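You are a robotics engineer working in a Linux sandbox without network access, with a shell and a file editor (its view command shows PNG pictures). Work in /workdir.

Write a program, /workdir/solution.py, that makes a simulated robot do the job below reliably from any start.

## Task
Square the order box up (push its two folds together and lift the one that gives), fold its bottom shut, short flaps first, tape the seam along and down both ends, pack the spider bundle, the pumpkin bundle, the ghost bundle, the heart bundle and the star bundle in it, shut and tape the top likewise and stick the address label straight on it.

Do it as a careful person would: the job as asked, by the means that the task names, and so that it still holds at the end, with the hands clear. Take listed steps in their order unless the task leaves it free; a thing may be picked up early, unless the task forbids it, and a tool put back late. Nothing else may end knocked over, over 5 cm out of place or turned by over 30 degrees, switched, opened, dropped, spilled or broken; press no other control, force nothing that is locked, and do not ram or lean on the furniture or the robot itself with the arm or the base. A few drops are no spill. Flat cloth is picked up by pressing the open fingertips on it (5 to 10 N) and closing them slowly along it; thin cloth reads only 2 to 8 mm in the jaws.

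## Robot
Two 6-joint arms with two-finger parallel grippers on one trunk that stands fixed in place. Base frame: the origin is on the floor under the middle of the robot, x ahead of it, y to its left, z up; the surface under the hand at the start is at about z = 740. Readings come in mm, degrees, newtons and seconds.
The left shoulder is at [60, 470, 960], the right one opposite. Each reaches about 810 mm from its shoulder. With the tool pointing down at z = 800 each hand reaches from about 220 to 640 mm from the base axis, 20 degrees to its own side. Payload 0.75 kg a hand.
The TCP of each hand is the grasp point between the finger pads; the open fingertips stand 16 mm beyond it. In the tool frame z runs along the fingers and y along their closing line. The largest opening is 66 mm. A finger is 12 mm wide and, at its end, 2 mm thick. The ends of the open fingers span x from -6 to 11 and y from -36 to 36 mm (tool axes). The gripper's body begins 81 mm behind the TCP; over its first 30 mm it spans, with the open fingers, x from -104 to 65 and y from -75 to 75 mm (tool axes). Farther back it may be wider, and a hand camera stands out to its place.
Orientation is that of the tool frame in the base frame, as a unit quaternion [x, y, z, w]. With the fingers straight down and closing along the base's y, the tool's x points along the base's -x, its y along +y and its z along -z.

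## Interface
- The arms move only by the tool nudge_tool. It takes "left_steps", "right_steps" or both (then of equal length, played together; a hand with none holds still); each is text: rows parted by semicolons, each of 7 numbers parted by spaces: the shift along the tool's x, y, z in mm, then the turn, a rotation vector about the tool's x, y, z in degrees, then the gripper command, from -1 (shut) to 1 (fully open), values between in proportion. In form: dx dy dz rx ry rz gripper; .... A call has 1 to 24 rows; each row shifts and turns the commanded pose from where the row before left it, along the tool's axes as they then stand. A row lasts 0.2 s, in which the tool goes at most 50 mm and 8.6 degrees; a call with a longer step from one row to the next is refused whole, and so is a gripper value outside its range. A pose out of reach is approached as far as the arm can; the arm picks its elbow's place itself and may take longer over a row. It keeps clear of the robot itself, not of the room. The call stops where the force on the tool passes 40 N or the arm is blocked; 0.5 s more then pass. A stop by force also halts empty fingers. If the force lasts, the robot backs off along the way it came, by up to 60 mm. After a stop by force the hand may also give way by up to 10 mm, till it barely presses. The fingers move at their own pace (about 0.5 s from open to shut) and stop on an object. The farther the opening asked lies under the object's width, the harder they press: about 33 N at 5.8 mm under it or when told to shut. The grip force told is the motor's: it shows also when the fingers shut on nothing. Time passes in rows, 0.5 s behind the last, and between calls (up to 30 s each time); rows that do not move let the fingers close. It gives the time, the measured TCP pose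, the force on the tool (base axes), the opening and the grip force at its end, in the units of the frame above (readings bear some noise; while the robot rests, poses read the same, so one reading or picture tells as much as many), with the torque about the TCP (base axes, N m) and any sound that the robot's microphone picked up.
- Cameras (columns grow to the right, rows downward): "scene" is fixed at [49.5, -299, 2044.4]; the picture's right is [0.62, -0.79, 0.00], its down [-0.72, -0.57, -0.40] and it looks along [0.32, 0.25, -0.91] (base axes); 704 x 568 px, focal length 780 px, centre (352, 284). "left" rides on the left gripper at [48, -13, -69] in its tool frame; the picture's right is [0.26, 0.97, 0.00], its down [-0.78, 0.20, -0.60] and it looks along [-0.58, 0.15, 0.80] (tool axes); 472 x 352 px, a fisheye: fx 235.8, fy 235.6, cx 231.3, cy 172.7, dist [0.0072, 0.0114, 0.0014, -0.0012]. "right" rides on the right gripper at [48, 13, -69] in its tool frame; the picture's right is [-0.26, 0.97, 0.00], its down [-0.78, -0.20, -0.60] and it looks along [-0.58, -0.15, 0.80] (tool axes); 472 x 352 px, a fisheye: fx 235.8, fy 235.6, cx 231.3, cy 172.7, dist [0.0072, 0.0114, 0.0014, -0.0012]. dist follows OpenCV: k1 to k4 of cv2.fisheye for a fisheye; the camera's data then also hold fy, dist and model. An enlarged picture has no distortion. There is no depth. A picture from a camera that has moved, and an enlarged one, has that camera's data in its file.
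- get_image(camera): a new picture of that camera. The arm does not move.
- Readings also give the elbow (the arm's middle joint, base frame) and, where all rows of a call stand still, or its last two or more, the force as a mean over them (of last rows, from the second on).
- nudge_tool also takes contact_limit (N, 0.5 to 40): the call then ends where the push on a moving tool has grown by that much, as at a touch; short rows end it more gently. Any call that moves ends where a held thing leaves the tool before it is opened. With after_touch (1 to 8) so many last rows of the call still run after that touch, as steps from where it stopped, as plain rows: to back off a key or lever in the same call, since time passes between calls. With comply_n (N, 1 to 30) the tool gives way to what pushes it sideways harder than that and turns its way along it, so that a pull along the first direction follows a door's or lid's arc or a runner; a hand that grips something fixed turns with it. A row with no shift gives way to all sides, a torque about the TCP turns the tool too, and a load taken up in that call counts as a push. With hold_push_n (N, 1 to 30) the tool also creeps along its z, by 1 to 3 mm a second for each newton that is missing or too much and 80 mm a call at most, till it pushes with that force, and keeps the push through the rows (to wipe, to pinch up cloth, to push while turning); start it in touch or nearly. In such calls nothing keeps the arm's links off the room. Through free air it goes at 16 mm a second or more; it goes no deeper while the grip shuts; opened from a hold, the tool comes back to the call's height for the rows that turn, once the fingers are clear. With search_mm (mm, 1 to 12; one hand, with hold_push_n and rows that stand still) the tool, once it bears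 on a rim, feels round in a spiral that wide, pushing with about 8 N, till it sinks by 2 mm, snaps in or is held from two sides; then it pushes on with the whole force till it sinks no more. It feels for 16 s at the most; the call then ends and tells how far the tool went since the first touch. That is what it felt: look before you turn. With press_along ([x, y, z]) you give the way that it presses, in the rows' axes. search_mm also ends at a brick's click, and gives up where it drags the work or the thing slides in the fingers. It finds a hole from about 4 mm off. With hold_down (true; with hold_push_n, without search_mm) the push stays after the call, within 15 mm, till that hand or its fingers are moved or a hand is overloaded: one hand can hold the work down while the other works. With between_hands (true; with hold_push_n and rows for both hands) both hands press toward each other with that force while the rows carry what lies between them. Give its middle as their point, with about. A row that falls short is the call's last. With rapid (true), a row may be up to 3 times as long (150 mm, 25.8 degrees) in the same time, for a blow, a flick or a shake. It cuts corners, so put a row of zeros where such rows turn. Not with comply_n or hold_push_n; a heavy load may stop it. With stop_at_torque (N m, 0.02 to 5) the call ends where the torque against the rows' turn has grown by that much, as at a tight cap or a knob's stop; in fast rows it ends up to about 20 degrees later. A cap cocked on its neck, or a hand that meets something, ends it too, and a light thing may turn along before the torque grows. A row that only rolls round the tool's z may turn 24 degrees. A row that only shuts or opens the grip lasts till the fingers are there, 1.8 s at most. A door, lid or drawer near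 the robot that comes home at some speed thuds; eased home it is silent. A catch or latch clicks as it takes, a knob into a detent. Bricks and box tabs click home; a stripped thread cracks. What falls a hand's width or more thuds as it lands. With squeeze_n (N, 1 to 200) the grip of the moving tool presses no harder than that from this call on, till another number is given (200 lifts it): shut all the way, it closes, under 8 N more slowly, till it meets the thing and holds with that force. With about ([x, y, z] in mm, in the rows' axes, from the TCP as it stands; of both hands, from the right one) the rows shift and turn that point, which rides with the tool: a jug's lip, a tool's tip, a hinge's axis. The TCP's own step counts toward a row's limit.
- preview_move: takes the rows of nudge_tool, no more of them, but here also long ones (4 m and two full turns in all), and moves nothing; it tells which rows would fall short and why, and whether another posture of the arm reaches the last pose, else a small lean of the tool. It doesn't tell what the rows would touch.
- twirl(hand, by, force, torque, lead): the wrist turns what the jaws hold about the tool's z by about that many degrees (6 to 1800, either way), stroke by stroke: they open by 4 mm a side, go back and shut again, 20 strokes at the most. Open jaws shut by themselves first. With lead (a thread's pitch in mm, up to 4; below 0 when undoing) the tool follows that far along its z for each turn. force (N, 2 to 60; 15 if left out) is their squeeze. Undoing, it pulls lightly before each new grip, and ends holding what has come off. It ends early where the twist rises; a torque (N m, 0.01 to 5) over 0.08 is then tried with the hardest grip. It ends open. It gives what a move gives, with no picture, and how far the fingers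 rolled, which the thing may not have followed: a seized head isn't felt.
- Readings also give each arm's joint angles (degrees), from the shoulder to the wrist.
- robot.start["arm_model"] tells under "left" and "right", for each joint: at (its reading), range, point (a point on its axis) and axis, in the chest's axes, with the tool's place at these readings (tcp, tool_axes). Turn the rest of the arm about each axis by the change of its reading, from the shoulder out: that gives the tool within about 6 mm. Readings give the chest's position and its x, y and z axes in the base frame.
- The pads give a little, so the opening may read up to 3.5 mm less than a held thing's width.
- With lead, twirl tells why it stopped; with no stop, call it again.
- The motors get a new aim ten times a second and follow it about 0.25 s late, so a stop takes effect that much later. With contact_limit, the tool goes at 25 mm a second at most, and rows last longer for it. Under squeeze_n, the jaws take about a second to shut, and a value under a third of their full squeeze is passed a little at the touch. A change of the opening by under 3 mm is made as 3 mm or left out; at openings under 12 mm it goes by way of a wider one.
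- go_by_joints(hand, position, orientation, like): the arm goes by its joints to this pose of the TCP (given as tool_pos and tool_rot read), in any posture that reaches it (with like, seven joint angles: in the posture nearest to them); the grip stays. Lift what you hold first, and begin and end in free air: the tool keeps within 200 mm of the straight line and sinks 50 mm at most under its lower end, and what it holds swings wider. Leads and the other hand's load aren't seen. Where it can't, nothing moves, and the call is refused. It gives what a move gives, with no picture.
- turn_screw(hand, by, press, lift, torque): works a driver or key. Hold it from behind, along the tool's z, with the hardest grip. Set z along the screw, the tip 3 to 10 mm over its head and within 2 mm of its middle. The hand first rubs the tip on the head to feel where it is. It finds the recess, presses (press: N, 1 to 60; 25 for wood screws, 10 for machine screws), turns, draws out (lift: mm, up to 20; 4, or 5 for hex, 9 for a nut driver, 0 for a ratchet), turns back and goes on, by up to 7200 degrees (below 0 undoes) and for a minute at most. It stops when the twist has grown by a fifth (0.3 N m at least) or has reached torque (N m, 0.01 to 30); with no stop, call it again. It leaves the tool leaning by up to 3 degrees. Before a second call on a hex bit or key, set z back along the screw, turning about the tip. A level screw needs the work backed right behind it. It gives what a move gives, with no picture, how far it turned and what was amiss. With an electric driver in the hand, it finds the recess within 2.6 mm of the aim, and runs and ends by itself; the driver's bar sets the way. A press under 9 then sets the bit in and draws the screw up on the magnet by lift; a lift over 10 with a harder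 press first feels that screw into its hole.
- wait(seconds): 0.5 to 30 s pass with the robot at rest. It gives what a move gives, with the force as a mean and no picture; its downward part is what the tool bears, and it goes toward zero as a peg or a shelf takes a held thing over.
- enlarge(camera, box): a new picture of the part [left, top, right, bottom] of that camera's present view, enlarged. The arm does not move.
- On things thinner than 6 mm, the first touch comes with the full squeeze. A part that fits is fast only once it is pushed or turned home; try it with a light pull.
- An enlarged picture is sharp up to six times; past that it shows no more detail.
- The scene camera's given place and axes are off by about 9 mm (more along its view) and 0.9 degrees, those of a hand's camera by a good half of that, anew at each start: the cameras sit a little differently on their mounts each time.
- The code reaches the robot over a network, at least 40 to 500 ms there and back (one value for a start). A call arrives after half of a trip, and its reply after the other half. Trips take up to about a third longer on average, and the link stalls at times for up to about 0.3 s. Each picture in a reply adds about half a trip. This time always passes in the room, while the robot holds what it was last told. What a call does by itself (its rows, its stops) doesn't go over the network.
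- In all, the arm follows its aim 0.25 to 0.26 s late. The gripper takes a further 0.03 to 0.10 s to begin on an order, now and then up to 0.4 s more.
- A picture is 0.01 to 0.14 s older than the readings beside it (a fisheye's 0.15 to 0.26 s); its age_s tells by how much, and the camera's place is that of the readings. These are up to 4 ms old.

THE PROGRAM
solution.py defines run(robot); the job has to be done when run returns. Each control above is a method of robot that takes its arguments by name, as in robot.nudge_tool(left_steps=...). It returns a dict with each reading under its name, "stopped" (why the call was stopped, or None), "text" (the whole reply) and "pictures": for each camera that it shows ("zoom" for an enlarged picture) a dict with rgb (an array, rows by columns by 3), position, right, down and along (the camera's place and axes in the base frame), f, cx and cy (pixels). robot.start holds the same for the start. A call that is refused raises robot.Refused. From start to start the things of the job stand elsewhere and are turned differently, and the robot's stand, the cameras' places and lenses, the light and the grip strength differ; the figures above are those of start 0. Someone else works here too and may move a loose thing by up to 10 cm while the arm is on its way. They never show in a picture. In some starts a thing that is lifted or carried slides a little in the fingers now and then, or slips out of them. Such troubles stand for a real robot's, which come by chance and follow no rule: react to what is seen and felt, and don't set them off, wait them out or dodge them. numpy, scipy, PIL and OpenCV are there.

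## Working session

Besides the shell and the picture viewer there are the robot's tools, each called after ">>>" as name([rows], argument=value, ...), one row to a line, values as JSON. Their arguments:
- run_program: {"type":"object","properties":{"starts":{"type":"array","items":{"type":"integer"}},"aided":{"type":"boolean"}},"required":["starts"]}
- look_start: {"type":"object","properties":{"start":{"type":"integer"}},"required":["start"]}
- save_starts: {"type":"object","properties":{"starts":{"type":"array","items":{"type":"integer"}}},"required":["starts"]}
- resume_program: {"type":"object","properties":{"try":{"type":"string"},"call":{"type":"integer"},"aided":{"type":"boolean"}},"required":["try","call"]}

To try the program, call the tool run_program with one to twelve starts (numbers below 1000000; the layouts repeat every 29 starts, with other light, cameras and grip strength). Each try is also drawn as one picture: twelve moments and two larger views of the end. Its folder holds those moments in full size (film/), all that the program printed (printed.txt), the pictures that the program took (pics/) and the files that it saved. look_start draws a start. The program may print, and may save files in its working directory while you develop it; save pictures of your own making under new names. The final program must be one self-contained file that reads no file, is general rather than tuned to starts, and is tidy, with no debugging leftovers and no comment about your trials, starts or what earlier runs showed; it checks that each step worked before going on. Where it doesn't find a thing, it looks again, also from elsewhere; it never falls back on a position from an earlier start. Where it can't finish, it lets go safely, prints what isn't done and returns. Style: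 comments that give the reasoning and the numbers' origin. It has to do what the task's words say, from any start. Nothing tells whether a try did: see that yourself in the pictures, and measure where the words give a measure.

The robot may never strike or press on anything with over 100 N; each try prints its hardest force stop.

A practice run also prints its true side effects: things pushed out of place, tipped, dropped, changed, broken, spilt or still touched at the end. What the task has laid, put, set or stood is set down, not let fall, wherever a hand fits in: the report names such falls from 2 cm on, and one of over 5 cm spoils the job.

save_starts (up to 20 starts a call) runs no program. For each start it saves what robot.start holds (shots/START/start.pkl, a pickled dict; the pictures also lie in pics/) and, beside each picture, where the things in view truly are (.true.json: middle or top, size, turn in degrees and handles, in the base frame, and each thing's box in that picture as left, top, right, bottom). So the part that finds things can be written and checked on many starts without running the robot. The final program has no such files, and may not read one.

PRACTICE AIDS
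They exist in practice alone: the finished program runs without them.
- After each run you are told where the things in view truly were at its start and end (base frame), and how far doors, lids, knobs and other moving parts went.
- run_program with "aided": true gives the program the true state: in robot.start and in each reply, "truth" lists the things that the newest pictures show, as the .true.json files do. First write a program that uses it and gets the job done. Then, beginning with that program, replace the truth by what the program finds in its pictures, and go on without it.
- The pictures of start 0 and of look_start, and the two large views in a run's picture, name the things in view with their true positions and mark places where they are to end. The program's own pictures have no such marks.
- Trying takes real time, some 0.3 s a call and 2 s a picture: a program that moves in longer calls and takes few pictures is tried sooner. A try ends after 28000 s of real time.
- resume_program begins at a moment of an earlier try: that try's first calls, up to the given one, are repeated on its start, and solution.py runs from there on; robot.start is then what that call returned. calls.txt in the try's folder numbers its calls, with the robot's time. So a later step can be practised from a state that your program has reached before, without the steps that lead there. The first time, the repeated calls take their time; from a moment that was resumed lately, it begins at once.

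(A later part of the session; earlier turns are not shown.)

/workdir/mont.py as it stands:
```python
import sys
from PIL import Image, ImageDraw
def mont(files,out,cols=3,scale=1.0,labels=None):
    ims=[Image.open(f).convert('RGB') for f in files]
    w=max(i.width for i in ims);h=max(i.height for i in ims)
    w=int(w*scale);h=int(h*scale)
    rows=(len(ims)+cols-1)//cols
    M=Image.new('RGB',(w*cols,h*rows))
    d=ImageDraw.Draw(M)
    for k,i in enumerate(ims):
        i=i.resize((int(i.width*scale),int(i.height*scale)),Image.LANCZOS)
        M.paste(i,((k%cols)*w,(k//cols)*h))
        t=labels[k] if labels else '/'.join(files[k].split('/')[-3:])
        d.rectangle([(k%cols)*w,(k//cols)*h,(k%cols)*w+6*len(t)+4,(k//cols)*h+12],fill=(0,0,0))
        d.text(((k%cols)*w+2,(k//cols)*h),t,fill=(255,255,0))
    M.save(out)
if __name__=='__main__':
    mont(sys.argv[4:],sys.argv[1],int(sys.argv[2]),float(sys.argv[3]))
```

```bash
cd /workdir; grep -E "^(3[4-9]|40) " runs/083_start137/log.txt | cut -c1-300; echo; awk '$1>=366 && $1<=393' runs/083_start143/log.txt | cut -c1-250; echo;  awk '$1>=716 && $1<=745' runs/083_start143/log.txt | cut -c1-250
```

```text
36   fit l+r+s ok  360 0.97 s3 [468.3 -54.8 -69.8] shear 2 [0. 0. 0. 0.] | wall [468.3 -54.8 741.8] | true 
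37 open_folds/set_stop l [425  62 754] err [-0.5 -0.4 -2. ] F [ 0 -1  1] w 0 q [43 40 93 28 25 40] | r [ 556 -285  790] err [ 3.1 -0.3 21.8] F [-14  -4  30] w 64 q [ 12  47  69  25  65 -15]
38   STOP stopped in row 3 (right hand): the force on the tool passed its limit at 40 N (the readings are from after the stop); the commanded pose is now the me
38 set_stop/feel_down l [426  62 747] err [0. 0. 0.] F [ 0  0 -1] w 0 q [43 41 93 29 23 39] | r [ 556 -283  792] err [0. 0. 0.] F [-7  0 10] w 65 q [ 12  46  69  26  65 -13]
38 stopped in row 3 (right hand): the force on the tool passed its limit at 40 N (the readings are from after the stop); the commanded pose is now the measured one; trying again ['attempt', 'open_folds', 'set_stop']
39 again/back_off r [ 556 -283  792] err [ 0.1 -0.   0.6] F [-1  0  3] w 66 q [ 12  46  69  26  65 -13]
40 again/back_off r [ 560 -291  815] err [ 1.6 -0.5 -0.7] F [-2  0 -3] w 66 q [ 11  44  68  25  67 -14]

366 attempt/take_corners l [354  -3 868] err [ 2.5 -0.7 -0. ] F [-9 18  2] w 66 q [ 46  27 109 106  31  54] | r [ 439 -203  869] err [ 1.2 -1.   0.6] F [  5 -14   1] w 66 q [ 11  29 105  72  63  53]
371 again/attempt l [362 -87 813] err [ 2.1 -7.6  5.5] F [-7 10  2] w 66 q [ 65  43  79 -35  25  58] | r [ 475 -266  803] err [-5.8 -5.1 -4.3] F [  7 -13   0] w 66 q [  13   50   66   33   88 -132]
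372   STOP stopped in row 3 (right hand): the force on the tool passed its limit at 40 N (the readings are from after the stop); the commanded pose is now the me
372 attempt/leave_corners l [356 -78 803] err [0. 0. 0.] F [-2  4  0] w 66 q [ 66  43  80 -35  26  57] | r [ 480 -263  803] err [0. 0. 0.] F [4 1 0] w 66 q [  13   51   65   33   88 -133]
372 stopped in row 3 (right hand): the force on the tool passed its limit at 40 N (the readings are from after the stop); the commanded pose is now the measured one; trying again ['attempt', 'leave_corners', 'go']
373 again/back_off r [ 480 -262  804] err [0.  0.1 0.4] F [-3  0  0] w 66 q [  13   51   65   33   88 -133]
374 again/back_off r [ 493 -268  828] err [2.4 1.7 4.3] F [-1  0 -4] w 66 q [  12   50   60   32   92 -132]
375 again/back_off r [ 490 -270  943] err [-0.3  0.3  1.9] F [-1 -1 -3] w 66 q [  12   42   53   34  106 -124]
376 again/back_off l [362 -83 811] err [ 4.8 -3.5  6.1] F [-3  3 -1] w 66 q [ 65  43  79 -35  27  57]
377 again/back_off l [352 -74 831] err [ 3.6 -2.8  4.8] F [ 2 -6 -3] w 66 q [ 66  38  83 -35  27  57]
378 again/back_off l [349 -75 948] err [ 0.9 -3.2  6.8] F [ 0  1 -4] w 66 q [ 66  29  76 -22  41  42]
380 find_box/park l [272 658 990] err [ 1.9 -1.7 -9.6] F [4 3 0] w 66 q [-44 -13 114   4  79 -43]
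382 find_box/park r [ 266 -658 1003] err [-4.3  2.3  3.5] F [ 4 -2  1] w 66 q [-44 -15 114   5  78 -43]
384 glance/look_from l [354  34 985] err [-6.2 -7.6 20. ] F [-4  2  0] w 66 q [ 36  16 107  88  52   7]
386 glance/park l [265 660 988] err [ -5.4  -0.1 -11.8] F [4 3 1] w 66 q [-45 -14 115   3  80 -43]
387 glance/look_from r [ 353 -363  977] err [-1.2  4.2 -1.6] F [ 0 -1  0] w 66 q [-16   3 124  61  85  -5]
389 glance/park r [ 268 -660 1001] err [-2.1 -0.1  0.9] F [ 1  0 -3] w 66 q [-43 -14 113   4  78 -42]
389   fit s+l+r ok  460 0.82 s1 [ 422.6 -172.2  -89.1] shear 93 [ 2.  0.  1. -1.] | wall [ 346.1 -177.5  788.2] | true 
389 found [ 422.6 -172.2  -89.1] {'lying': False, 'shear': np.float64(93.09375642244275), 'flaps': array([ 1.9,  0.1,  1.2, -1.4]), 'far_flaps': 90}
392 tape [-1. -2. -1. -0.  0.  0. -0. -0. -1. -0. -1. -1. -0. -1. -1. -2. -1. -1. -0.  0. -0. -1.  0. -0. -2.]
393 ===== 6 pack the spider bundle
393 packing (5.300696472391543, array([ 422.6, -172.2,  -89.1]), array([360.,  60., 120.]))
393 -- carry_open_box
393 -- saved carry_open_box

716   !! heard: rip
716 roll/lead_roller r [ 393  -53 1047] err [-1.  -5.5 -8.7] F [-2 -5  1] w 22 q [ 57  10  85 -17  48  12]
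716 roll (-24, 12.0, 12, 7) [-20.9   8.8   9.9] [-5.2 13.   7.5] -2 
717   !! heard: rip, rip
717 roll/lead_roller r [ 346  -12 1045] err [-1.  -3.5 -8.7] F [-2 -6  2] w 22 q [ 68  14  82 -29  54  24]
718 roll/lead_roller r [ 342  -12 1045] err [-2.6 -1.3 -8.7] F [4 5 4] w 22 q [ 68  13  82 -29  55  25]
718 roll (-62, 12.0, 18, 7) [-64.7   8.1  10.2] [-3.5  9.5  7.5] -2 
719   !! heard: rip, rip
719 roll/lead_roller r [ 294   30 1038] err [-1.4 -1.1 -9.9] F [-2 -7  1] w 22 q [ 78  21  74 -39  64  32]
719 roll (-101, 12.0, 26, 7) [-101.3    8.3    9.6] [-3.3  8.6  7.5] -2 
720 roll/lead_roller r [ 249   72 1034] err [ -4.    1.8 -10.7] F [ 0 -9 -6] w 22 q [ 88  34  58 -50  78  30]
721 roll/lead_roller r [ 250   68 1026] err [ -5.    3.1 -20.5] F [ 0  9 -2] w 22 q [ 88  34  61 -50  77  31]
722 roll/lead_roller r [ 250   68 1034] err [ -5.8   3.8 -18.6] F [ 0 -1 -7] w 22 q [ 88  34  59 -50  78  29]
722 roll (-108, 30, 42, 0) [-109.2    9.8   29.6] [ 4.   6.6 16. ] -0 
723 roll/lead_roller r [192 120 983] err [ -1.8   2.2 -14.2] F [ 1 -8 -5] w 22 q [ 96  63  23 -65  95  16]
724 roll/lead_roller r [189 119 957] err [ -2.6   1.7 -37.7] F [-1 16 -6] w 22 q [ 96  64  26 -65  94  18]
725 roll/lead_roller r [187 119 957] err [ -2.1   1.4 -48.2] F [-2 21 -8] w 22 q [ 97  63  28 -65  94  19]
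726 roll/lead_roller r [185 121 984] err [ -2.7   0.7 -21.3] F [ 1 -8 -5] w 22 q [ 97  62  24 -65  95  16]
726 roll (-139.5, 22, 62, 0) [-142.3   11.7   27.8] [-0.1  6.8 19.9] 0 
727 roll/lead_roller r [186 123 940] err [ -1.6  -0.2 -23.7] F [ 0  3 -5] w 22 q [ 97  68  23 -66  95  19]
727 roll (-139.5, -10, 64, 0) [-139.9   10.9  -11.7] [ 0.2  6.2 21.1] 0 
728 tape_left_end/lead_roller r [192 115 903] err [ -2.9  -1.5 -62.1] F [ -5  26 -10] w 22 q [ 96  67  32 -66  93  23]
729   !! stopped in row 1 (right hand): the arm was blocked; the commanded pose is now the measured one
729   STOP stopped in row 1 (right hand): the arm was blocked; the commanded pose is now the measured one
729 press_end/lead_roller r [191 114 898] err [0. 0. 0.] F [ 0 -2 -3] w 22 q [ 96  67  32 -65  92  24]
729 stopped in row 1 (right hand): the arm was blocked; the commanded pose is now the measured one; taping again ['tape_left_end', 'press_end', 'lead_roller']
730 tape_seam/back_off r [191 115 896] err [ 0.2  0.4 -2. ] F [-1  3 -5] w 22 q [ 96  67  33 -65  92  25]
731 tape_seam/back_off r [191 114 901] err [ 0.1 -0.  -1.7] F [-1 10 -6] w 22 q [ 96  66  33 -65  92  24]
731   lean right 4 [ 191.  114. 1052.]
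731   lean right 4 [ 191.  114. 1064.]
732 tape_seam/back_off r [ 181  113 1020] err [ -2.7   8.4 -46.2] F [-1  9 -7] w 22 q [ 98  57  28 -67  95   7]
733 tape_seam/back_off l [432 -61 887] err [ 8.2 -6.4 43.5] F [ 0 -1 -2] w 66 q [42 52 49 45 64 78]
734 tape_seam/back_off l [438 -48 912] err [ 9.9 -5.9 48.7] F [ 7 -7 -1] w 66 q [40 49 50 45 66 78]
735 tape_seam/back_off l [435 -45 992] err [ 6.9 -2.2 50.8] F [-1  1 -2] w 66 q [40 45 40 42 75 87]
735 -- take_gun
735 -- saved take_gun
736   !! heard: snap
736   !! stopped in row 5 (right hand): the arm was blocked; the commanded pose is now the measured one
736   STOP stopped in row 5 (right hand): the arm was blocked; the commanded pose is now the measured one
736 put_gun_back/lay_down r [ 220   84 1088] err [0. 0. 0.] F [-1  5 -2] w 22 q [ 94  55  24 -74 100   8]
736 stopped in row 5 (right hand): the arm was blocked; the commanded pose is now the measured one; trying again ['put_gun_back', 'lay_down', 'to']
737 again/back_off r [ 215   90 1050] err [ -1.9   9.2 -38.7] F [-2 24 -4] w 22 q [ 95  55  31 -72  98  11]
738 again/back_off r [ 216   89 1067] err [ -1.8   7.9 -26.8] F [ 0  7 -4] w 22 q [ 95  54  29 -73  98   9]
739 again/back_off r [ 215   89 1068] err [ -2.8   8.  -25.8] F [ 0  8 -5] w 22 q [ 95  54  29 -73  98   9]
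740 again/back_off l [ 445  -44 1029] err [ 9.8  0.9 35.6] F [ 8 -6  2] w 66 q [39 43 40 45 73 88]
741 again/back_off l [ 447  -28 1045] err [ 7.5  2.6 32.3] F [ 0 -1 -2] w 66 q [38 41 40 45 76 89]
742 again/back_off l [ 447  -28 1046] err [ 7.5  3.  33.3] F [ 2 -2 -2] w 66 q [38 41 40 45 76 89]
744 find_box/park l [243 651 990] err [-27.   -8.8  -9.9] F [3 3 2] w 66 q [-47 -17 118   4  81 -44]
```

```bash
cd /workdir; awk '$1>=158 && $1<=186' runs/083_start139/log.txt | cut -c1-200; awk '$1>=246 && $1<=262' runs/083_start139/log.txt | cut -c1-200; ls runs/083_start139/fit_1[6-9]* ; python3 mont.py v/a.png 3 0.9 runs/083_start139/fit_181_l.jpg runs/083_start139/fit_181_s.jpg runs/083_start139/fit_199_s.jpg runs/083_start137/fit_036_s.jpg runs/083_start137/fit_036_r.jpg runs/083_start137/fit_036_l.jpg; awk '$1>=30 && $1<=66' runs/083_start137/log.txt | cut -c1-220
```

```text
158   fit l+r+s ok  276 0.87 s9 [362.6 -83.9 -31.4] shear 89 [54. 89. 54. 88.] | wall [ 321.  -148.4  860.7] | true 
159 ===== 4 tape the bottom
159 place choose_taping [362.6 -83.9 -31.4] room 24 ease 19
159 -- slide_box
159 -- saved slide_box
159 -- take_gun
160 again/take_gun r [ 357 -478  939] err [ 2.2 -1.2  4. ] F [4 0 2] w 54 q [ -6 -24 139  10  39 154]
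161 gun [ 342.8 -483.3    4.6] None
162 again/take_gun r [ 374 -482  852] err [-0.2 -1.3 -2.9] F [-4  0 -1] w 54 q [ -1   4 125  -2  49 165]
163 again/take_gun r [ 374 -481  799] err [-0.6 -0.5 -0.6] F [1 1 2] w 54 q [ -1  11 128  -2  39 165]
164 again/take_gun r [ 375 -481  744] err [ 0.3 -0.1 -0.7] F [2 0 2] w 54 q [ -1  21 129  -2  28 166]
165 take_gun/grip r [ 375 -481  742] err [-0.  -0.2 -2.8] F [-1  0  7] w 23 q [ -1  21 129  -2  27 165]
166 again/take_gun r [ 372 -479  851] err [-2.2  1.6 -3.7] F [ 0 -1 -7] w 21 q [ -1   3 126  -1  49 165]
167 again/take_gun r [ 374 -479  992] err [-0.8  1.2 -3.2] F [ 0  0 -7] w 21 q [ -1  -7 109  -1  77 164]
167 -- saved take_gun
168 hold_flaps/approach l [ 344  -75 1022] err [-1.5 -1.8  0.1] F [-2  6 -2] w 66 q [ 70  30  62 -28  60  49]
170   fit l+s ok  202 0.95 s3 [361.9 -84.3 -31.4] shear 88 [55. 89. 54. 88.] | wall [ 320.  -148.6  860.7] | true 
171 tape_seam/hold_flaps l [344 -71 914] err [-1.1  3.3  2.5] F [ 4 -7 27] w 65 q [ 70  33  77 -38  44  64]
173   fit l+s ok  135 0.76 s2 [362.  -84.2 -31. ] shear 88 [90. 90. 90. 90.] | wall [ 320.3 -148.6  860.7] | true 
175 tape_seam/tape_right_end r [ 474 -124 1169] err [-0.9 -0.1 -5.3] F [-5 -3 -8] w 21 q [ 37  10  65   8  62 -26]
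176 tape_seam/tape_right_end r [ 467 -118 1136] err [ 1.   1.3 -3.9] F [ 5  5 -1] w 21 q [ 39   8  73   8  55 -27]
178 gunfit False 217 0.00 [0. 0. 0. 0. 0. 0.]
178 roller [100.1  -0.9  31.4] 
179 tape_seam/tape_right_end r [ 465 -118 1132] err [-1.2  1.5 -0.5] F [ 5  5 -1] w 21 q [ 39   7  76   8  53 -27]
181 gunfit False 214 0.00 [0. 0. 0. 0. 0. 0.]
181 roller [98.   0.3 27.5] 
182 tape_seam/tape_right_end r [ 546 -170 1056] err [ 0.3 -2.9  3.6] F [ 1  2 -3] w 21 q [ 23  19  73  31  56 -46]
183 roll/lead_roller r [ 542 -157 1042] err [ 1.8 -1.  -0.8] F [ 2  0 -2] w 21 q [ 24  20  74  31  53 -44]
183 roll (135.5, -54, -6, 0) [136.7   7.7 -54.6] [-0.9 -0.5  0.4] 0 
184 press_end/lead_roller r [ 517 -142 1054] err [ 1.5  0.  -5.4] F [ 0  0 -7] w 21 q [ 29  15  79  24  49 -29]
184 press 1 (-57, -42) [123.9   5.9 -46.5] [-3.9  0.2  3.6] F-0  
185 press_end/lead_roller r [ 515 -139 1060] err [ 1.9  0.5 -3.4] F [ 1  0 -7] w 21 q [ 30  15  79  24  49 -29]
185 press 1 (-57, -42) [121.3   8.5 -41.5] [-6.9 -0.8  3.2] F1  
186 press_end/lead_roller r [ 513 -138 1057] err [ 2.7  0.8 -5.2] F [-1  0 -8] w 21 q [ 30  14  79  23  49 -28]
186 press 1 (-57, -42) [118.7   7.4 -43.5] [-9.9 -1.1  4.2] F-1  
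246 tape_left_end/lead_roller r [ 216   50 1021] err [-2.3  3.2 -5.8] F [ 0  6 -4] w 20 q [ 92  22  83 -60  63  29]
247 tape_left_end/lead_roller r [ 253   29 1044] err [-1.5  4.2 -2.6] F [ 0  6 -4] w 20 q [ 83  13  87 -47  53  24]
248 roll/lead_roller r [ 197   60 1053] err [-1.7  2.5 -0.6] F [ 1 -6 -6] w 20 q [ 92  19  78 -49  61  27]
249 roll/lead_roller r [ 196   60 1047] err [-2.9  3.1 -0.5] F [ 0  1 -2] w 20 q [ 92  19  79 -50  61  28]
249 roll (-155.5, -50, 30, 0) [-156.4    9.6  -47. ] [ 9.1 -0.7  3.2] 0 
250 roll/lead_roller r [ 165   79 1095] err [-2.7  2.8  0.1] F [ 1 -7 -7] w 20 q [ 93  20  66 -40  66  24]
250 roll (-225.5, -10, 20, 0) [-224.8   10.2   -7.5] [ 8.7 -0.8  1.4] 0 
251 roll/lead_roller r [ 226   45 1174] err [-1.6  5.  -2.2] F [ 0  0 -8] w 20 q [ 81  14  58 -23  69  10]
251 roll (-195.5, 70, 8, 0) [-192.9   11.1   69.5] [ 6.9 -1.6  1.8] 0 
252 tape_seam/tape_left_end l [387 -30 969] err [ 1.6 -0.1 -0.6] F [ 0 -1 -2] w 66 q [45 33 64 38 65 88]
252 -- take_gun
252 -- saved take_gun
255 put_gun_back/lay_down r [ 443 -467 1026] err [ 3.9 -0.4  1.2] F [ 6  1 -1] w 20 q [  1   4  89  -1  85 168]
256 lay_down/settle r [ 440 -466 1026] err [ 1.  -0.1  1. ] F [ 6  0 -2] w 20 q [  2   4  89  -2  85 168]
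257 put_gun_back/lay_down r [ 439 -467  912] err [ 0.3 -0.4  2.5] F [ 1  0 -1] w 20 q [  2   8 106  -2  64 168]
259 put_gun_back/lay_down r [ 378 -481  751] err [ 2.9 -0.1  6.1] F [ 0 -1  3] w 20 q [ -1  19 130  -2  28 166]
260 lay_down/grip r [ 376 -481  749] err [ 1.6 -0.1  4.3] F [-1  0  1] w 54 q [ -1  19 130  -2  28 166]
261 put_gun_back/lay_down r [ 378 -479  882] err [3.2 1.8 6.6] F [-1  0 -4] w 54 q [ -1   0 123  -1  54 165]
261 gun [ 342.8 -483.3    4.6] None
262 again/bare_spots l [209  14 929] err [-2.2  2.8  0.4] F [ 3 -6 -1] w 66 q [71 21 83  1 70 41]
runs/083_start139/fit_161_r.jpg
runs/083_start139/fit_170_l.jpg
runs/083_start139/fit_170_s.jpg
runs/083_start139/fit_173_l.jpg
runs/083_start139/fit_173_s.jpg
runs/083_start139/fit_178_l.jpg
runs/083_start139/fit_178_s.jpg
runs/083_start139/fit_181_l.jpg
runs/083_start139/fit_181_s.jpg
runs/083_start139/fit_199_l.jpg
runs/083_start139/fit_199_s.jpg
30   fit r ok  176 0.99 s6 [469.9 -55.5 -69.8] shear 2 [0. 0. 0. 0.] | wall [469.9 -55.5 741.8] | true 
30   fit r ok  141 0.97 s0 [469.4 -55.5 -69.8] shear 2 [0. 0. 0. 0.] | wall [469.4 -55.5 741.8] | true 
30   fit r ok  148 0.99 s1 [469.6 -55.4 -69.8] shear 2 [0. 0. 0. 0.] | wall [469.6 -55.4 741.8] | true 
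30   fit r ok  115 0.98 s1 [469.7 -54.9 -69.8] shear 2 [ 0. -0. -0.  0.] | wall [469.7 -54.9 741.8] | true 
30 seek picking board [429. 201. -87.] 0.69
30 seek tape gun [ 330. -434.   -6.] 0.77
30 seek label [ 646. -332.    0.] 0.89
31 ===== 1 square the box up
31 place choose_stand [ 350. -110.  -35.] room 21 ease 18
31 room [469.7 -54.9 -69.8] -7.6668161993558215 None
32 open_folds/approach l [424  68 830] err [-2.9  5.3 -9.9] F [-3  4  2] w 0 q [43 31 92 19 34 50]
33 open_folds/approach r [ 552 -284  852] err [-1.9  0.7 -0.4] F [-7 -1  0] w 66 q [ 12  42  65  24  74 -11]
36   fit l+r+s ok  360 0.97 s3 [468.3 -54.8 -69.8] shear 2 [0. 0. 0. 0.] | wall [468.3 -54.8 741.8] | true 
37 open_folds/set_stop l [425  62 754] err [-0.5 -0.4 -2. ] F [ 0 -1  1] w 0 q [43 40 93 28 25 40] | r [ 556 -285  790] err [ 3.1 -0.3 21.8] F [-14  -4  30] w 64 q [ 12  47  69  25  65 -15]
38   STOP stopped in row 3 (right hand): the force on the tool passed its limit at 40 N (the readings are from after the stop); the commanded pose is now the me
38 set_stop/feel_down l [426  62 747] err [0. 0. 0.] F [ 0  0 -1] w 0 q [43 41 93 29 23 39] | r [ 556 -283  792] err [0. 0. 0.] F [-7  0 10] w 65 q [ 12  46  69  26  65 -13]
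38 stopped in row 3 (right hand): the force on the tool passed its limit at 40 N (the readings are from after the stop); the commanded pose is now the measured one; trying again ['attempt', 'open_folds', 'set_stop']
39 again/back_off r [ 556 -283  792] err [ 0.1 -0.   0.6] F [-1  0  3] w 66 q [ 12  46  69  26  65 -13]
40 again/back_off r [ 560 -291  815] err [ 1.6 -0.5 -0.7] F [-2  0 -3] w 66 q [ 11  44  68  25  67 -14]
41 again/back_off r [ 560 -294  913] err [ 2.  -3.3  1.5] F [-1  0 -3] w 66 q [11 38 60 24 80 -8]
42 again/back_off l [426  62 747] err [0.1 0.2 0.2] F [ 0 -1 -2] w 0 q [43 41 93 29 23 39]
43 again/back_off l [424  69 776] err [ 1.8 -2.1  5.9] F [ 3 -3 -3] w 0 q [43 36 95 27 25 40]
44 again/back_off l [424  70 907] err [ 1.4 -1.1  7.4] F [ 0  1 -2] w 0 q [43 23 89 17 43 53]
45 find_box/park l [ 271  661 1000] err [ 0.9  1.  -0.1] F [4 3 0] w 66 q [-43 -14 113   0  79 -43]
46 find_box/park r [ 274 -665 1000] err [ 3.9 -4.6 -0.3] F [ 4 -2  2] w 66 q [-44 -14 113   3  76 -42]
48 glance/look_from l [427  81 928] err [-7.7 -5.9  5.4] F [-4  1  1] w 66 q [26 28 99 81 59  4]
50 glance/park l [268 661 995] err [-2.   0.7 -4.6] F [3 3 1] w 66 q [-43 -14 114   0  79 -42]
51 glance/look_from r [ 374 -289  948] err [-9.3  1.6  1.4] F [1 0 2] w 66 q [  4   0 123  56  61 -17]
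53 glance/park r [ 276 -665  999] err [ 5.9 -4.5 -0.7] F [ 0  0 -3] w 66 q [-43 -13 113   3  77 -41]
53   fit s+l+r ok  637 0.99 s1 [469.9 -55.5 -69.8] shear 2 [-0. -1. -0. -1.] | wall [469.9 -55.5 741.8] | true 
53   fit s+l+r ok  641 0.99 s10 [470.1 -55.1 -70. ] shear 2 [ 0. -1. -0.  0.] | wall [470.1 -55.1 741.8] | true 
53   fit s+l+r ok  518 0.61 s5 [468.8 -53.2 -69.8] shear 41 [ 4. -4. -0.  3.] | wall [468.8 -53.2 741.8] | true 
53   fit s+l+r BAD 495 0.54 s7 [468.3 -54.8 -69.8] shear 65 [0. 0. 0. 0.] | wall [468.3 -54.8 741.8] | true 
53   fit s+l+r BAD 495 0.43 s6 [468.3 -54.8 -69.8] shear 85 [0. 0. 0. 0.] | wall [468.3 -54.8 741.8] | true 
53 found [469.9 -55.5 -69.8] {'lying': True, 'shear': np.float64(1.5461592031355271), 'flaps': array([-0.3, -1.2, -0.5, -0.7]), 'far_flaps': 0.0}
53 room [469.9 -55.5 -69.8] -8.123598704456413 (array([443.7, -66.3, -96. ]), np.float64(-3.0))
55 attempt/make_room l [352 -14 843] err [ 0.7 -5.4  8.1] F [-5  8 -1] w 0 q [59 50 49 -3 80  2]
56 attempt/make_room r [ 543 -254  850] err [-1.5  2.8 11.1] F [-7 -2  0] w 0 q [25 40 66  0 70  4]
59   fit l+r+s ok  278 0.98 s2 [468.8 -55.5 -70.1] shear 2 [ 0. -1.  1. -1.] | wall [468.8 -55.5 741.8] | true 
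60 attempt/make_room l [349  -6 762] err [-2.9  2.3 -2.2] F [0 0 2] w 0 q [59 55 56 -2 69  1] | r [ 545 -258  764] err [ 0.5 -0.6  0.3] F [1 1 1] w 0 q [24 47 70  1 59  2]
61 attempt/make_room l [349  26 747] err [-8.8 -2.4 -1.7] F [ 1 -9  5] w 0 q [57 50 68 -1 62  1] | r [ 426 -283  751] err [ 4.8 -2.7  1.7] F [8 3 5] w 0 q [ 27  30 107   1  38   3]
62 attempt/make_room l [357  31 829] err [-1.4  2.5 -5.5] F [-1  1 -2] w 0 q [56 43 64 -2 73  1] | r [ 419 -282  836] err [-2.4 -1.7 -3. ] F [ 0 -1 -3] w 0 q [ 28  20 105   1  52   3]
65   fit l+r+s ok  279 0.97 s8 [461.7 -43.9 -79.5] shear 2 [ 0. -1.  1. -1.] | wall [461.7 -43.9 741.8] | true 
65 room [461.7 -43.9 -79.5] -10.952331075091323 (array([393.2, -88.1, -96. ]), np.float64(4.858433964059472))
66 attempt/make_room l [351  24 832] err [-2.   2.  -2.7] F [-2  4  0] w 0 q [57 43 64 -2 73  1]
```

View /workdir/v/a.png

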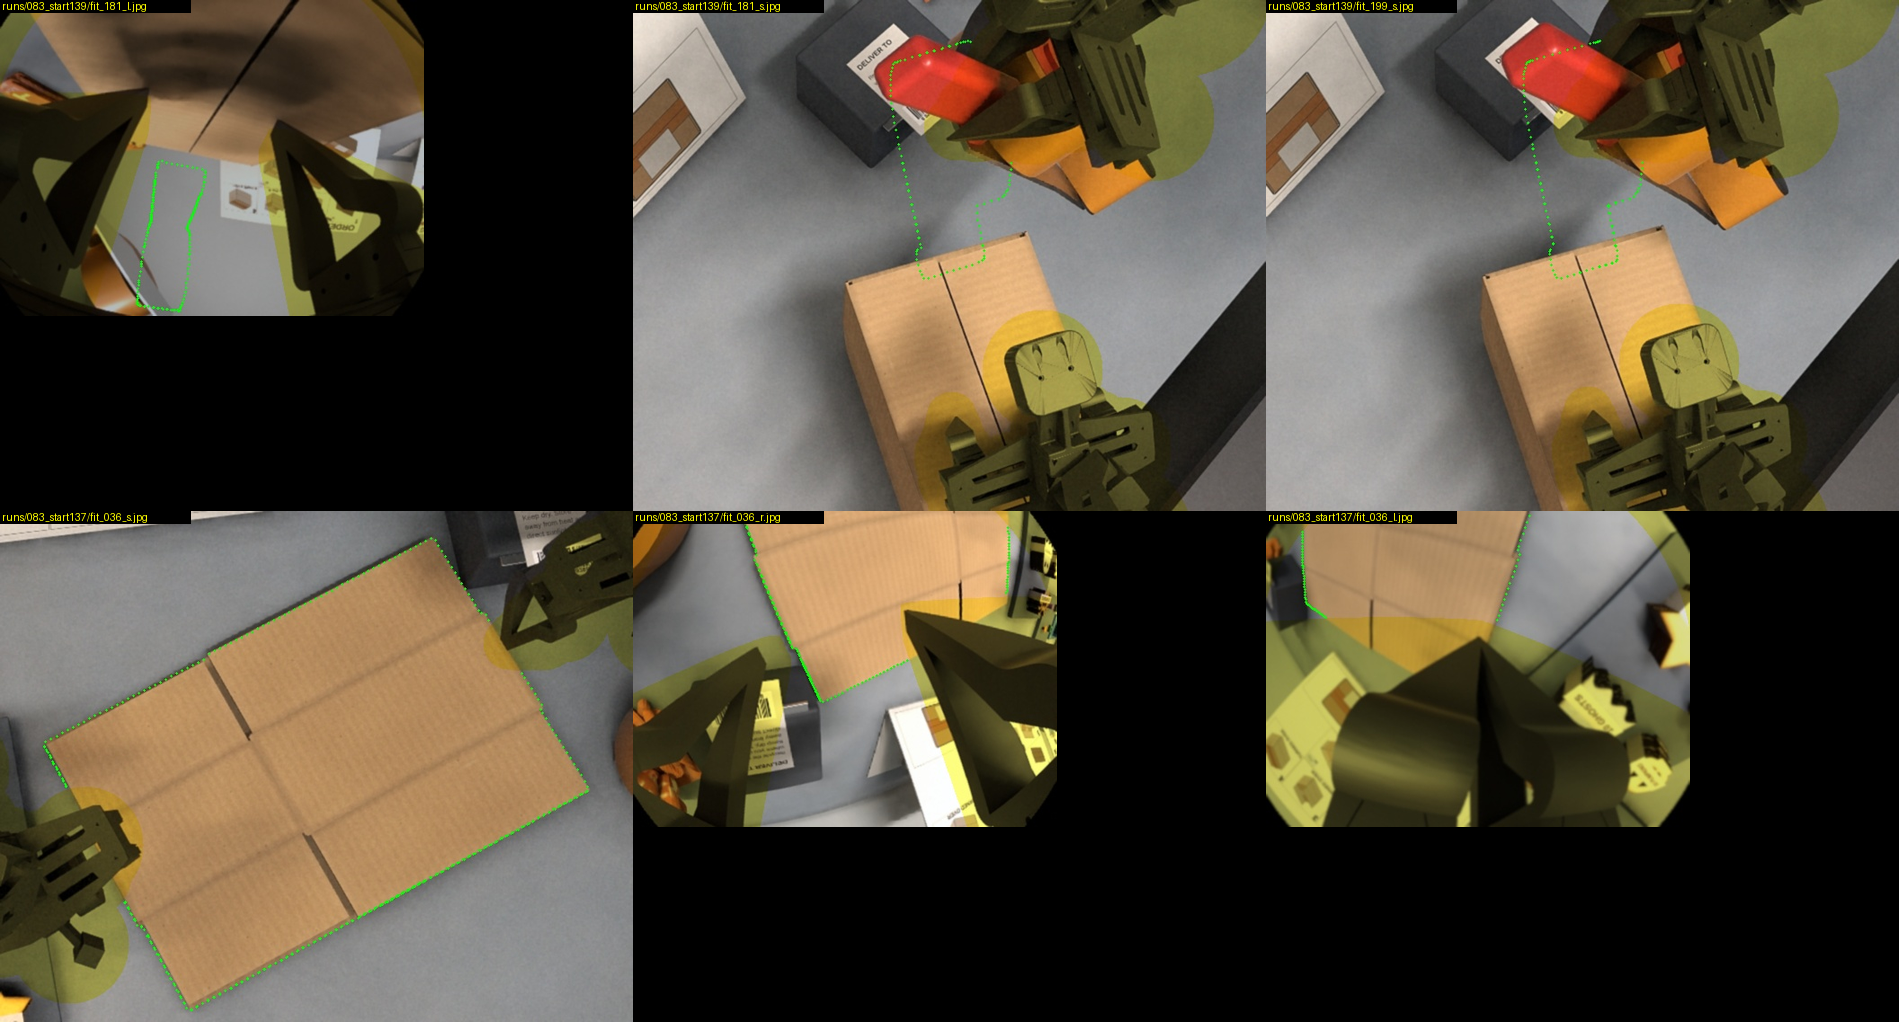

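```bash
cd /workdir; awk '$1>=650 && $1<=720' runs/083_start143/log.txt | grep -E "place|gunfit|fit |roll \(" | cut -c1-150;  awk '$1>=770 && $1<=860' runs/083_start143/log.txt | grep -E "place|gunfit|lead_roller" | cut -c1-150 | tail -22; grep -h "place choose_taping" runs/083*/log.txt | cut -c1-80 | sort -k9 | head -40; ls runs/083_start137/state* runs/083_start126/state* runs/083_start138/state* runs/083_start124/state* | sed 's/.*start//' | tr '\n' ' '; cat runs/083_start126/pics/669_left.json
```

```text
666   fit l+r+s ok  228 0.84 s5 [ 395.2 -105.1  -40.7] shear 92 [55. 88. 52. 88.] | wall [ 346.9 -164.8  788.2] | true 
667 place choose_taping [ 395.2 -105.1  -40.7] room 18 ease 12
683   fit l+s ok  193 0.95 s1 [ 395.3 -106.1  -40.6] shear 91 [55. 88. 53. 88.] | wall [ 346.8 -165.6  788.2] | true 
686   fit l+s ok  107 0.86 s1 [ 394.  -105.2  -40.6] shear 91 [90. 90. 90. 90.] | wall [ 344.9 -164.2  788.2] | true 
691 gunfit False 208 0.59 [-0.2 -0.9  6.2 -0.4 -2.9 -0.7]
694 gunfit True 192 0.61 [ 1.  -0.1  1.3  0.2 -0.2  0.4]
696 roll (135.5, -54, -6, 0) [135.4   4.8 -54.3] [0.1 1.5 0.2] 0 
701 roll (127.5, 28, 8, 0) [126.5   9.8  27.7] [3.6 3.8 8.2] 0 
702 roll (95, 28, 8, 0) [96.5  7.5 29. ] [2.5 3.4 7.5] 0 
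704 gunfit True 318 0.64 [ 1.  -0.   1.9 -0.3 -1.2  1. ]
707 roll (95, 12.0, 8, 7) [96.2  4.2  9.4] [ 1.7 14.   7.5] -3 
709 roll (56, 12.0, 8, 7) [58.1  8.6  9.9] [-3.1 11.   7.5] -2 
713   fit s ok  58 0.88 s1 [ 394.4 -103.   -40.6] shear 91 [90. 90. 90. 90.] | wall [ 345.5 -162.2  788.2] | true 
715 roll (16, 12.0, 8, 7) [15.1  5.5  9.9] [-3.  14.2  7.5] -2 
716 roll (-24, 12.0, 12, 7) [-20.9   8.8   9.9] [-5.2 13.   7.5] -2 
718 roll (-62, 12.0, 18, 7) [-64.7   8.1  10.2] [-3.5  9.5  7.5] -2 
719 roll (-101, 12.0, 26, 7) [-101.3    8.3    9.6] [-3.3  8.6  7.5] -2 
824 roll/lead_roller r [ 352  -14 1044] err [-1.1 -7.3 -7.9] F [-1 -6  1] w 22 q [ 67  12  85 -30  49  25]
825 roll/lead_roller r [ 300   30 1038] err [-0.4 -5.6 -8. ] F [ 0 -7  1] w 22 q [ 78  19  77 -40  59  34]
826 roll/lead_roller r [ 299   29 1038] err [-1.1 -4.2 -7.7] F [2 6 5] w 22 q [ 78  19  78 -40  59  34]
827 roll/lead_roller r [ 254   70 1037] err [-3.3 -0.8 -6.4] F [ 0 -8 -6] w 22 q [ 87  31  64 -51  73  33]
828 roll/lead_roller r [ 257   68 1030] err [ -3.1   2.1 -14.7] F [-1  9 -4] w 22 q [ 87  31  65 -51  73  33]
829 roll/lead_roller r [ 257   66 1034] err [ -3.5   2.  -15.8] F [ 0  0 -7] w 22 q [ 87  31  65 -51  73  32]
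830 roll/lead_roller r [197 118 988] err [-0.5 -0.5 -8. ] F [  1 -11  -5] w 22 q [ 96  54  40 -64  88  24]
831 roll/lead_roller r [194 117 982] err [ -0.6  -1.2 -11.2] F [ 0  3 -4] w 22 q [ 96  54  41 -65  88  25]
832 roll/lead_roller r [192 120 947] err [ 1.3 -1.  -9.5] F [  2 -10  -4] w 22 q [ 96  58  41 -66  88  28]
833 tape_left_end/lead_roller r [197 114 934] err [  0.1  -0.7 -22.1] F [-2 12 -6] w 22 q [ 96  57  45 -66  87  30]
834 press_end/lead_roller r [197 108 932] err [ -6.7   0.  -16.8] F [-3  8 -4] w 22 q [ 96  53  51 -64  84  26]
835 press_end/lead_roller r [201 108 938] err [ -7.1   0.1 -16.2] F [-4  6 -3] w 22 q [ 95  52  51 -64  83  26]
836 press_end/lead_roller r [202 107 941] err [ -8.5   0.5 -14.3] F [-3  5 -4] w 23 q [ 95  52  52 -64  83  26]
837 press_end/lead_roller r [205 105 939] err [ -8.2  -0.5 -16.1] F [-3  2 -3] w 23 q [ 95  51  53 -64  83  27]
838 press_end/lead_roller r [207 104 917] err [-8.5  0.4 -7.1] F [-4  1 -1] w 23 q [ 95  52  56 -65  81  31]
839 tape_left_end/lead_roller r [242  72 950] err [ -6.8  -1.5 -16.4] F [-2  9 -6] w 23 q [ 88  35  73 -54  67  37]
840 tape_left_end/lead_roller r [272  46 979] err [-11.2   0.9  -7.8] F [-3  8 -2] w 23 q [ 82  23  83 -46  55  36]
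841 roll/lead_roller r [246  69 980] err [-1.2 -3.1 -5.5] F [ 0 -7 -5] w 23 q [ 86  28  75 -46  61  36]
842 roll/lead_roller r [248  70 977] err [-1.9 -3.1 -4.9] F [ 0 -1 -2] w 23 q [ 85  29  75 -46  61  36]
843 roll/lead_roller r [ 221   94 1023] err [-2.5 -2.5 -6.4] F [ 0 -6 -7] w 23 q [ 86  29  64 -37  65  32]
844 roll/lead_roller r [ 274   52 1100] err [ -4.    0.9 -12.7] F [ 1  2 -6] w 23 q [ 76  18  65 -21  63  19]
845 roll/lead_roller r [ 275   52 1108] err [-3.8  0.8 -8.7] F [-1 -4 -7] w 23 q [ 76  18  63 -21  64  19]
302 place choose_taping [ 339.  -100.4  -35.2] room 15 ease 18
204 place choose_taping [ 339.5 -100.5  -34.7] room 16 ease 18
156 place choose_taping [ 395. -110.  -35.] room 16 ease 22
532 place choose_taping [ 395.  -105.8  -42.4] room 16 ease 7
774 place choose_taping [ 394.2 -103.1  -40.6] room 17 ease 12
159 place choose_taping [ 348.2 -100.1  -35.5] room 17 ease 19
667 place choose_taping [ 395.2 -105.1  -40.7] room 18 ease 12
160 place choose_taping [ 375. -160.  -28.] room 18 ease 14
273 place choose_taping [ 394.6 -103.3  -33.1] room 18 ease 20
159 place choose_taping [ 395. -110.  -35.] room 18 ease 22
171 place choose_taping [ 375. -110.  -35.] room 19 ease 21
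161 place choose_taping [ 375. -110.  -28.] room 29 ease 14
577 place choose_taping [ 405. -120.  -35.] room 31 ease 13
558 place choose_taping [ 385. -120.  -42.] room 34 ease 10
584 place choose_taping [ 405. -100.  -35.] room 44 ease 13
676 place choose_taping [ 405. -100.  -35.] room 45 ease 12
991 place choose_taping [ 402.1 -107.   -34.1] room 47 ease 10
877 place choose_taping [ 403.1 -107.9  -34.5] room 47 ease 11
767 place choose_taping [ 405. -110.  -35.] room 48 ease 14
542 place choose_taping [ 405. -110.  -35.] room 60 ease 13
600 place choose_taping [ 415. -150.  -28.] room 8 ease 9
531 place choose_taping [405. -60. -35.] room 50 ease 10
161 place choose_taping [342.4 -95.4 -37.2] room 12 ease 12
156 place choose_taping [345.  -98.8 -37.6] room 14 ease 13
160 place choose_taping [331.1 -88.9 -32.8] room 12 ease 13
507 place choose_taping [405. -90. -35.] room 44 ease 13
251 place choose_taping [348.6 -96.8 -35.1] room 17 ease 18
343 place choose_taping [348.3 -96.9 -34.9] room 17 ease 18
400 place choose_taping [340.2 -99.7 -34.8] room 16 ease 18
159 place choose_taping [362.6 -83.9 -31.4] room 24 ease 19
278 place choose_taping [366.3 -84.4 -31.9] room 26 ease 20
160 place choose_taping [348.9 -98.5 -34.8] room 30 ease 21
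124/state_114_237.6.pkl 124/state_130_284.2.pkl 124/state_160_367.7.pkl 124/state_175_397.6.pkl 124/state_184_416.4.pkl 124/state_237_523.4.pkl 124/state_254_578.4.pkl 124/state_278_649.5.pkl 124/state_296_690.1.pkl 124/state_337_787.1.pkl 124/state_35_89.2.pkl 124/state_378_877.9.pkl 124/state_416_957.3.pkl 124/state_454_1038.7.pkl 124/state_530_1206.6.pkl 124/state_550_1248.2.pkl 124/state_567_1296.0.pkl 124/state_600_1382.2.pkl 124/state_616_1415.1.pkl 124/state_624_1432.4.pkl 124/state_679_1542.1.pkl 124/state_696_1593.0.pkl 124/state_712_1629.6.pkl 124/state_749_1727.3.pkl 124/state_84_181.6.pkl 124/state_98_209.5.pkl 126/state_109_198.5.pkl 126/state_125_240.2.pkl 126/state_159_321.3.pkl 126/state_167_338.9.pkl 126/state_226_445.0.pkl 126/state_251_520.5.pkl 126/state_260_545.5.pkl 126/state_317_652.4.pkl 126/state_32_71.8.pkl 126/state_343_729.5.pkl 126/state_354_757.4.pkl 126/state_416_867.3.pkl 126/state_432_915.8.pkl 126/state_456_978.5.pkl 126/state_501_1076.3.pkl 126/state_538_1139.3.pkl 126/state_570_1195.4.pkl 126/state_79_146.6.pkl 126/state_93_171.6.pkl 137/state_1003_2169.8.pkl 137/state_1061_2274.4.pkl 137/state_1074_2307.7.pkl 137/state_1090_2340.0.pkl 137/state_1129_2437.3.pkl 137/state_125_256.3.pkl 137/state_140_285.3.pkl 137/state_156_315.2.pkl 137/state_172_359.4.pkl 137/state_204_442.7.pkl 137/state_215_470.3.pkl 137/state_277_581.4.pkl 137/state_302_650.0.pkl 137/state_314_681.1.pkl 137/state_31_72.8.pkl 137/state_377_796.8.pkl 137/state_400_860.2.pkl 137/state_412_892.1.pkl 137/state_469_1001.2.pkl 137/state_483_1036.9.pkl 137/state_509_1106.2.pkl 137/state_551_1208.4.pkl 137/state_592_1289.0.pkl 137/state_631_1367.6.pkl 137/state_668_1444.7.pkl 137/state_703_1524.8.pkl 137/state_721_1562.0.pkl 137/state_737_1604.6.pkl 137/state_767_1683.3.pkl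 137/state_782_1709.8.pkl 137/state_796_1741.9.pkl 137/state_854_1850.2.pkl 137/state_877_1912.1.pkl 137/state_891_1942.5.pkl 137/state_967_2078.3.pkl 137/state_991_2142.2.pkl 138/state_111_197.5.pkl 138/state_127_239.9.pkl 138/state_161_321.6.pkl 138/state_173_348.9.pkl 138/state_224_437.8.pkl 138/state_237_468.7.pkl 138/state_260_527.3.pkl 138/state_300_615.5.pkl 138/state_31_67.6.pkl 138/state_334_678.3.pkl 138/state_370_741.3.pkl 138/state_407_810.4.pkl 138/state_492_979.3.pkl 138/state_510_1012.8.pkl 138/state_527_1054.8.pkl 138/state_558_1131.8.pkl 138/state_573_1158.3.pkl 138/state_582_1181.1.pkl 138/state_634_1273.3.pkl 138/state_646_1304.0.pkl 138/state_661_1338.3.pkl 138/state_697_1422.7.pkl 138/state_81_148.2.pkl 138/state_95_173.0.pkl {"position": [320.2, 230.3, 1093.9], "right": [-0.7959, 0.5354, -0.2826], "down": [0.5546, 0.832, 0.0147], "along": [0.2431, -0.1449, -0.9591], "f": 235.8, "cx": 231.3, "cy": 172.7, "fy": 235.6, "dist": [0.0072, 0.0114, 0.0014, -0.0012], "model": "fisheye", "age_s": 0.205}
```

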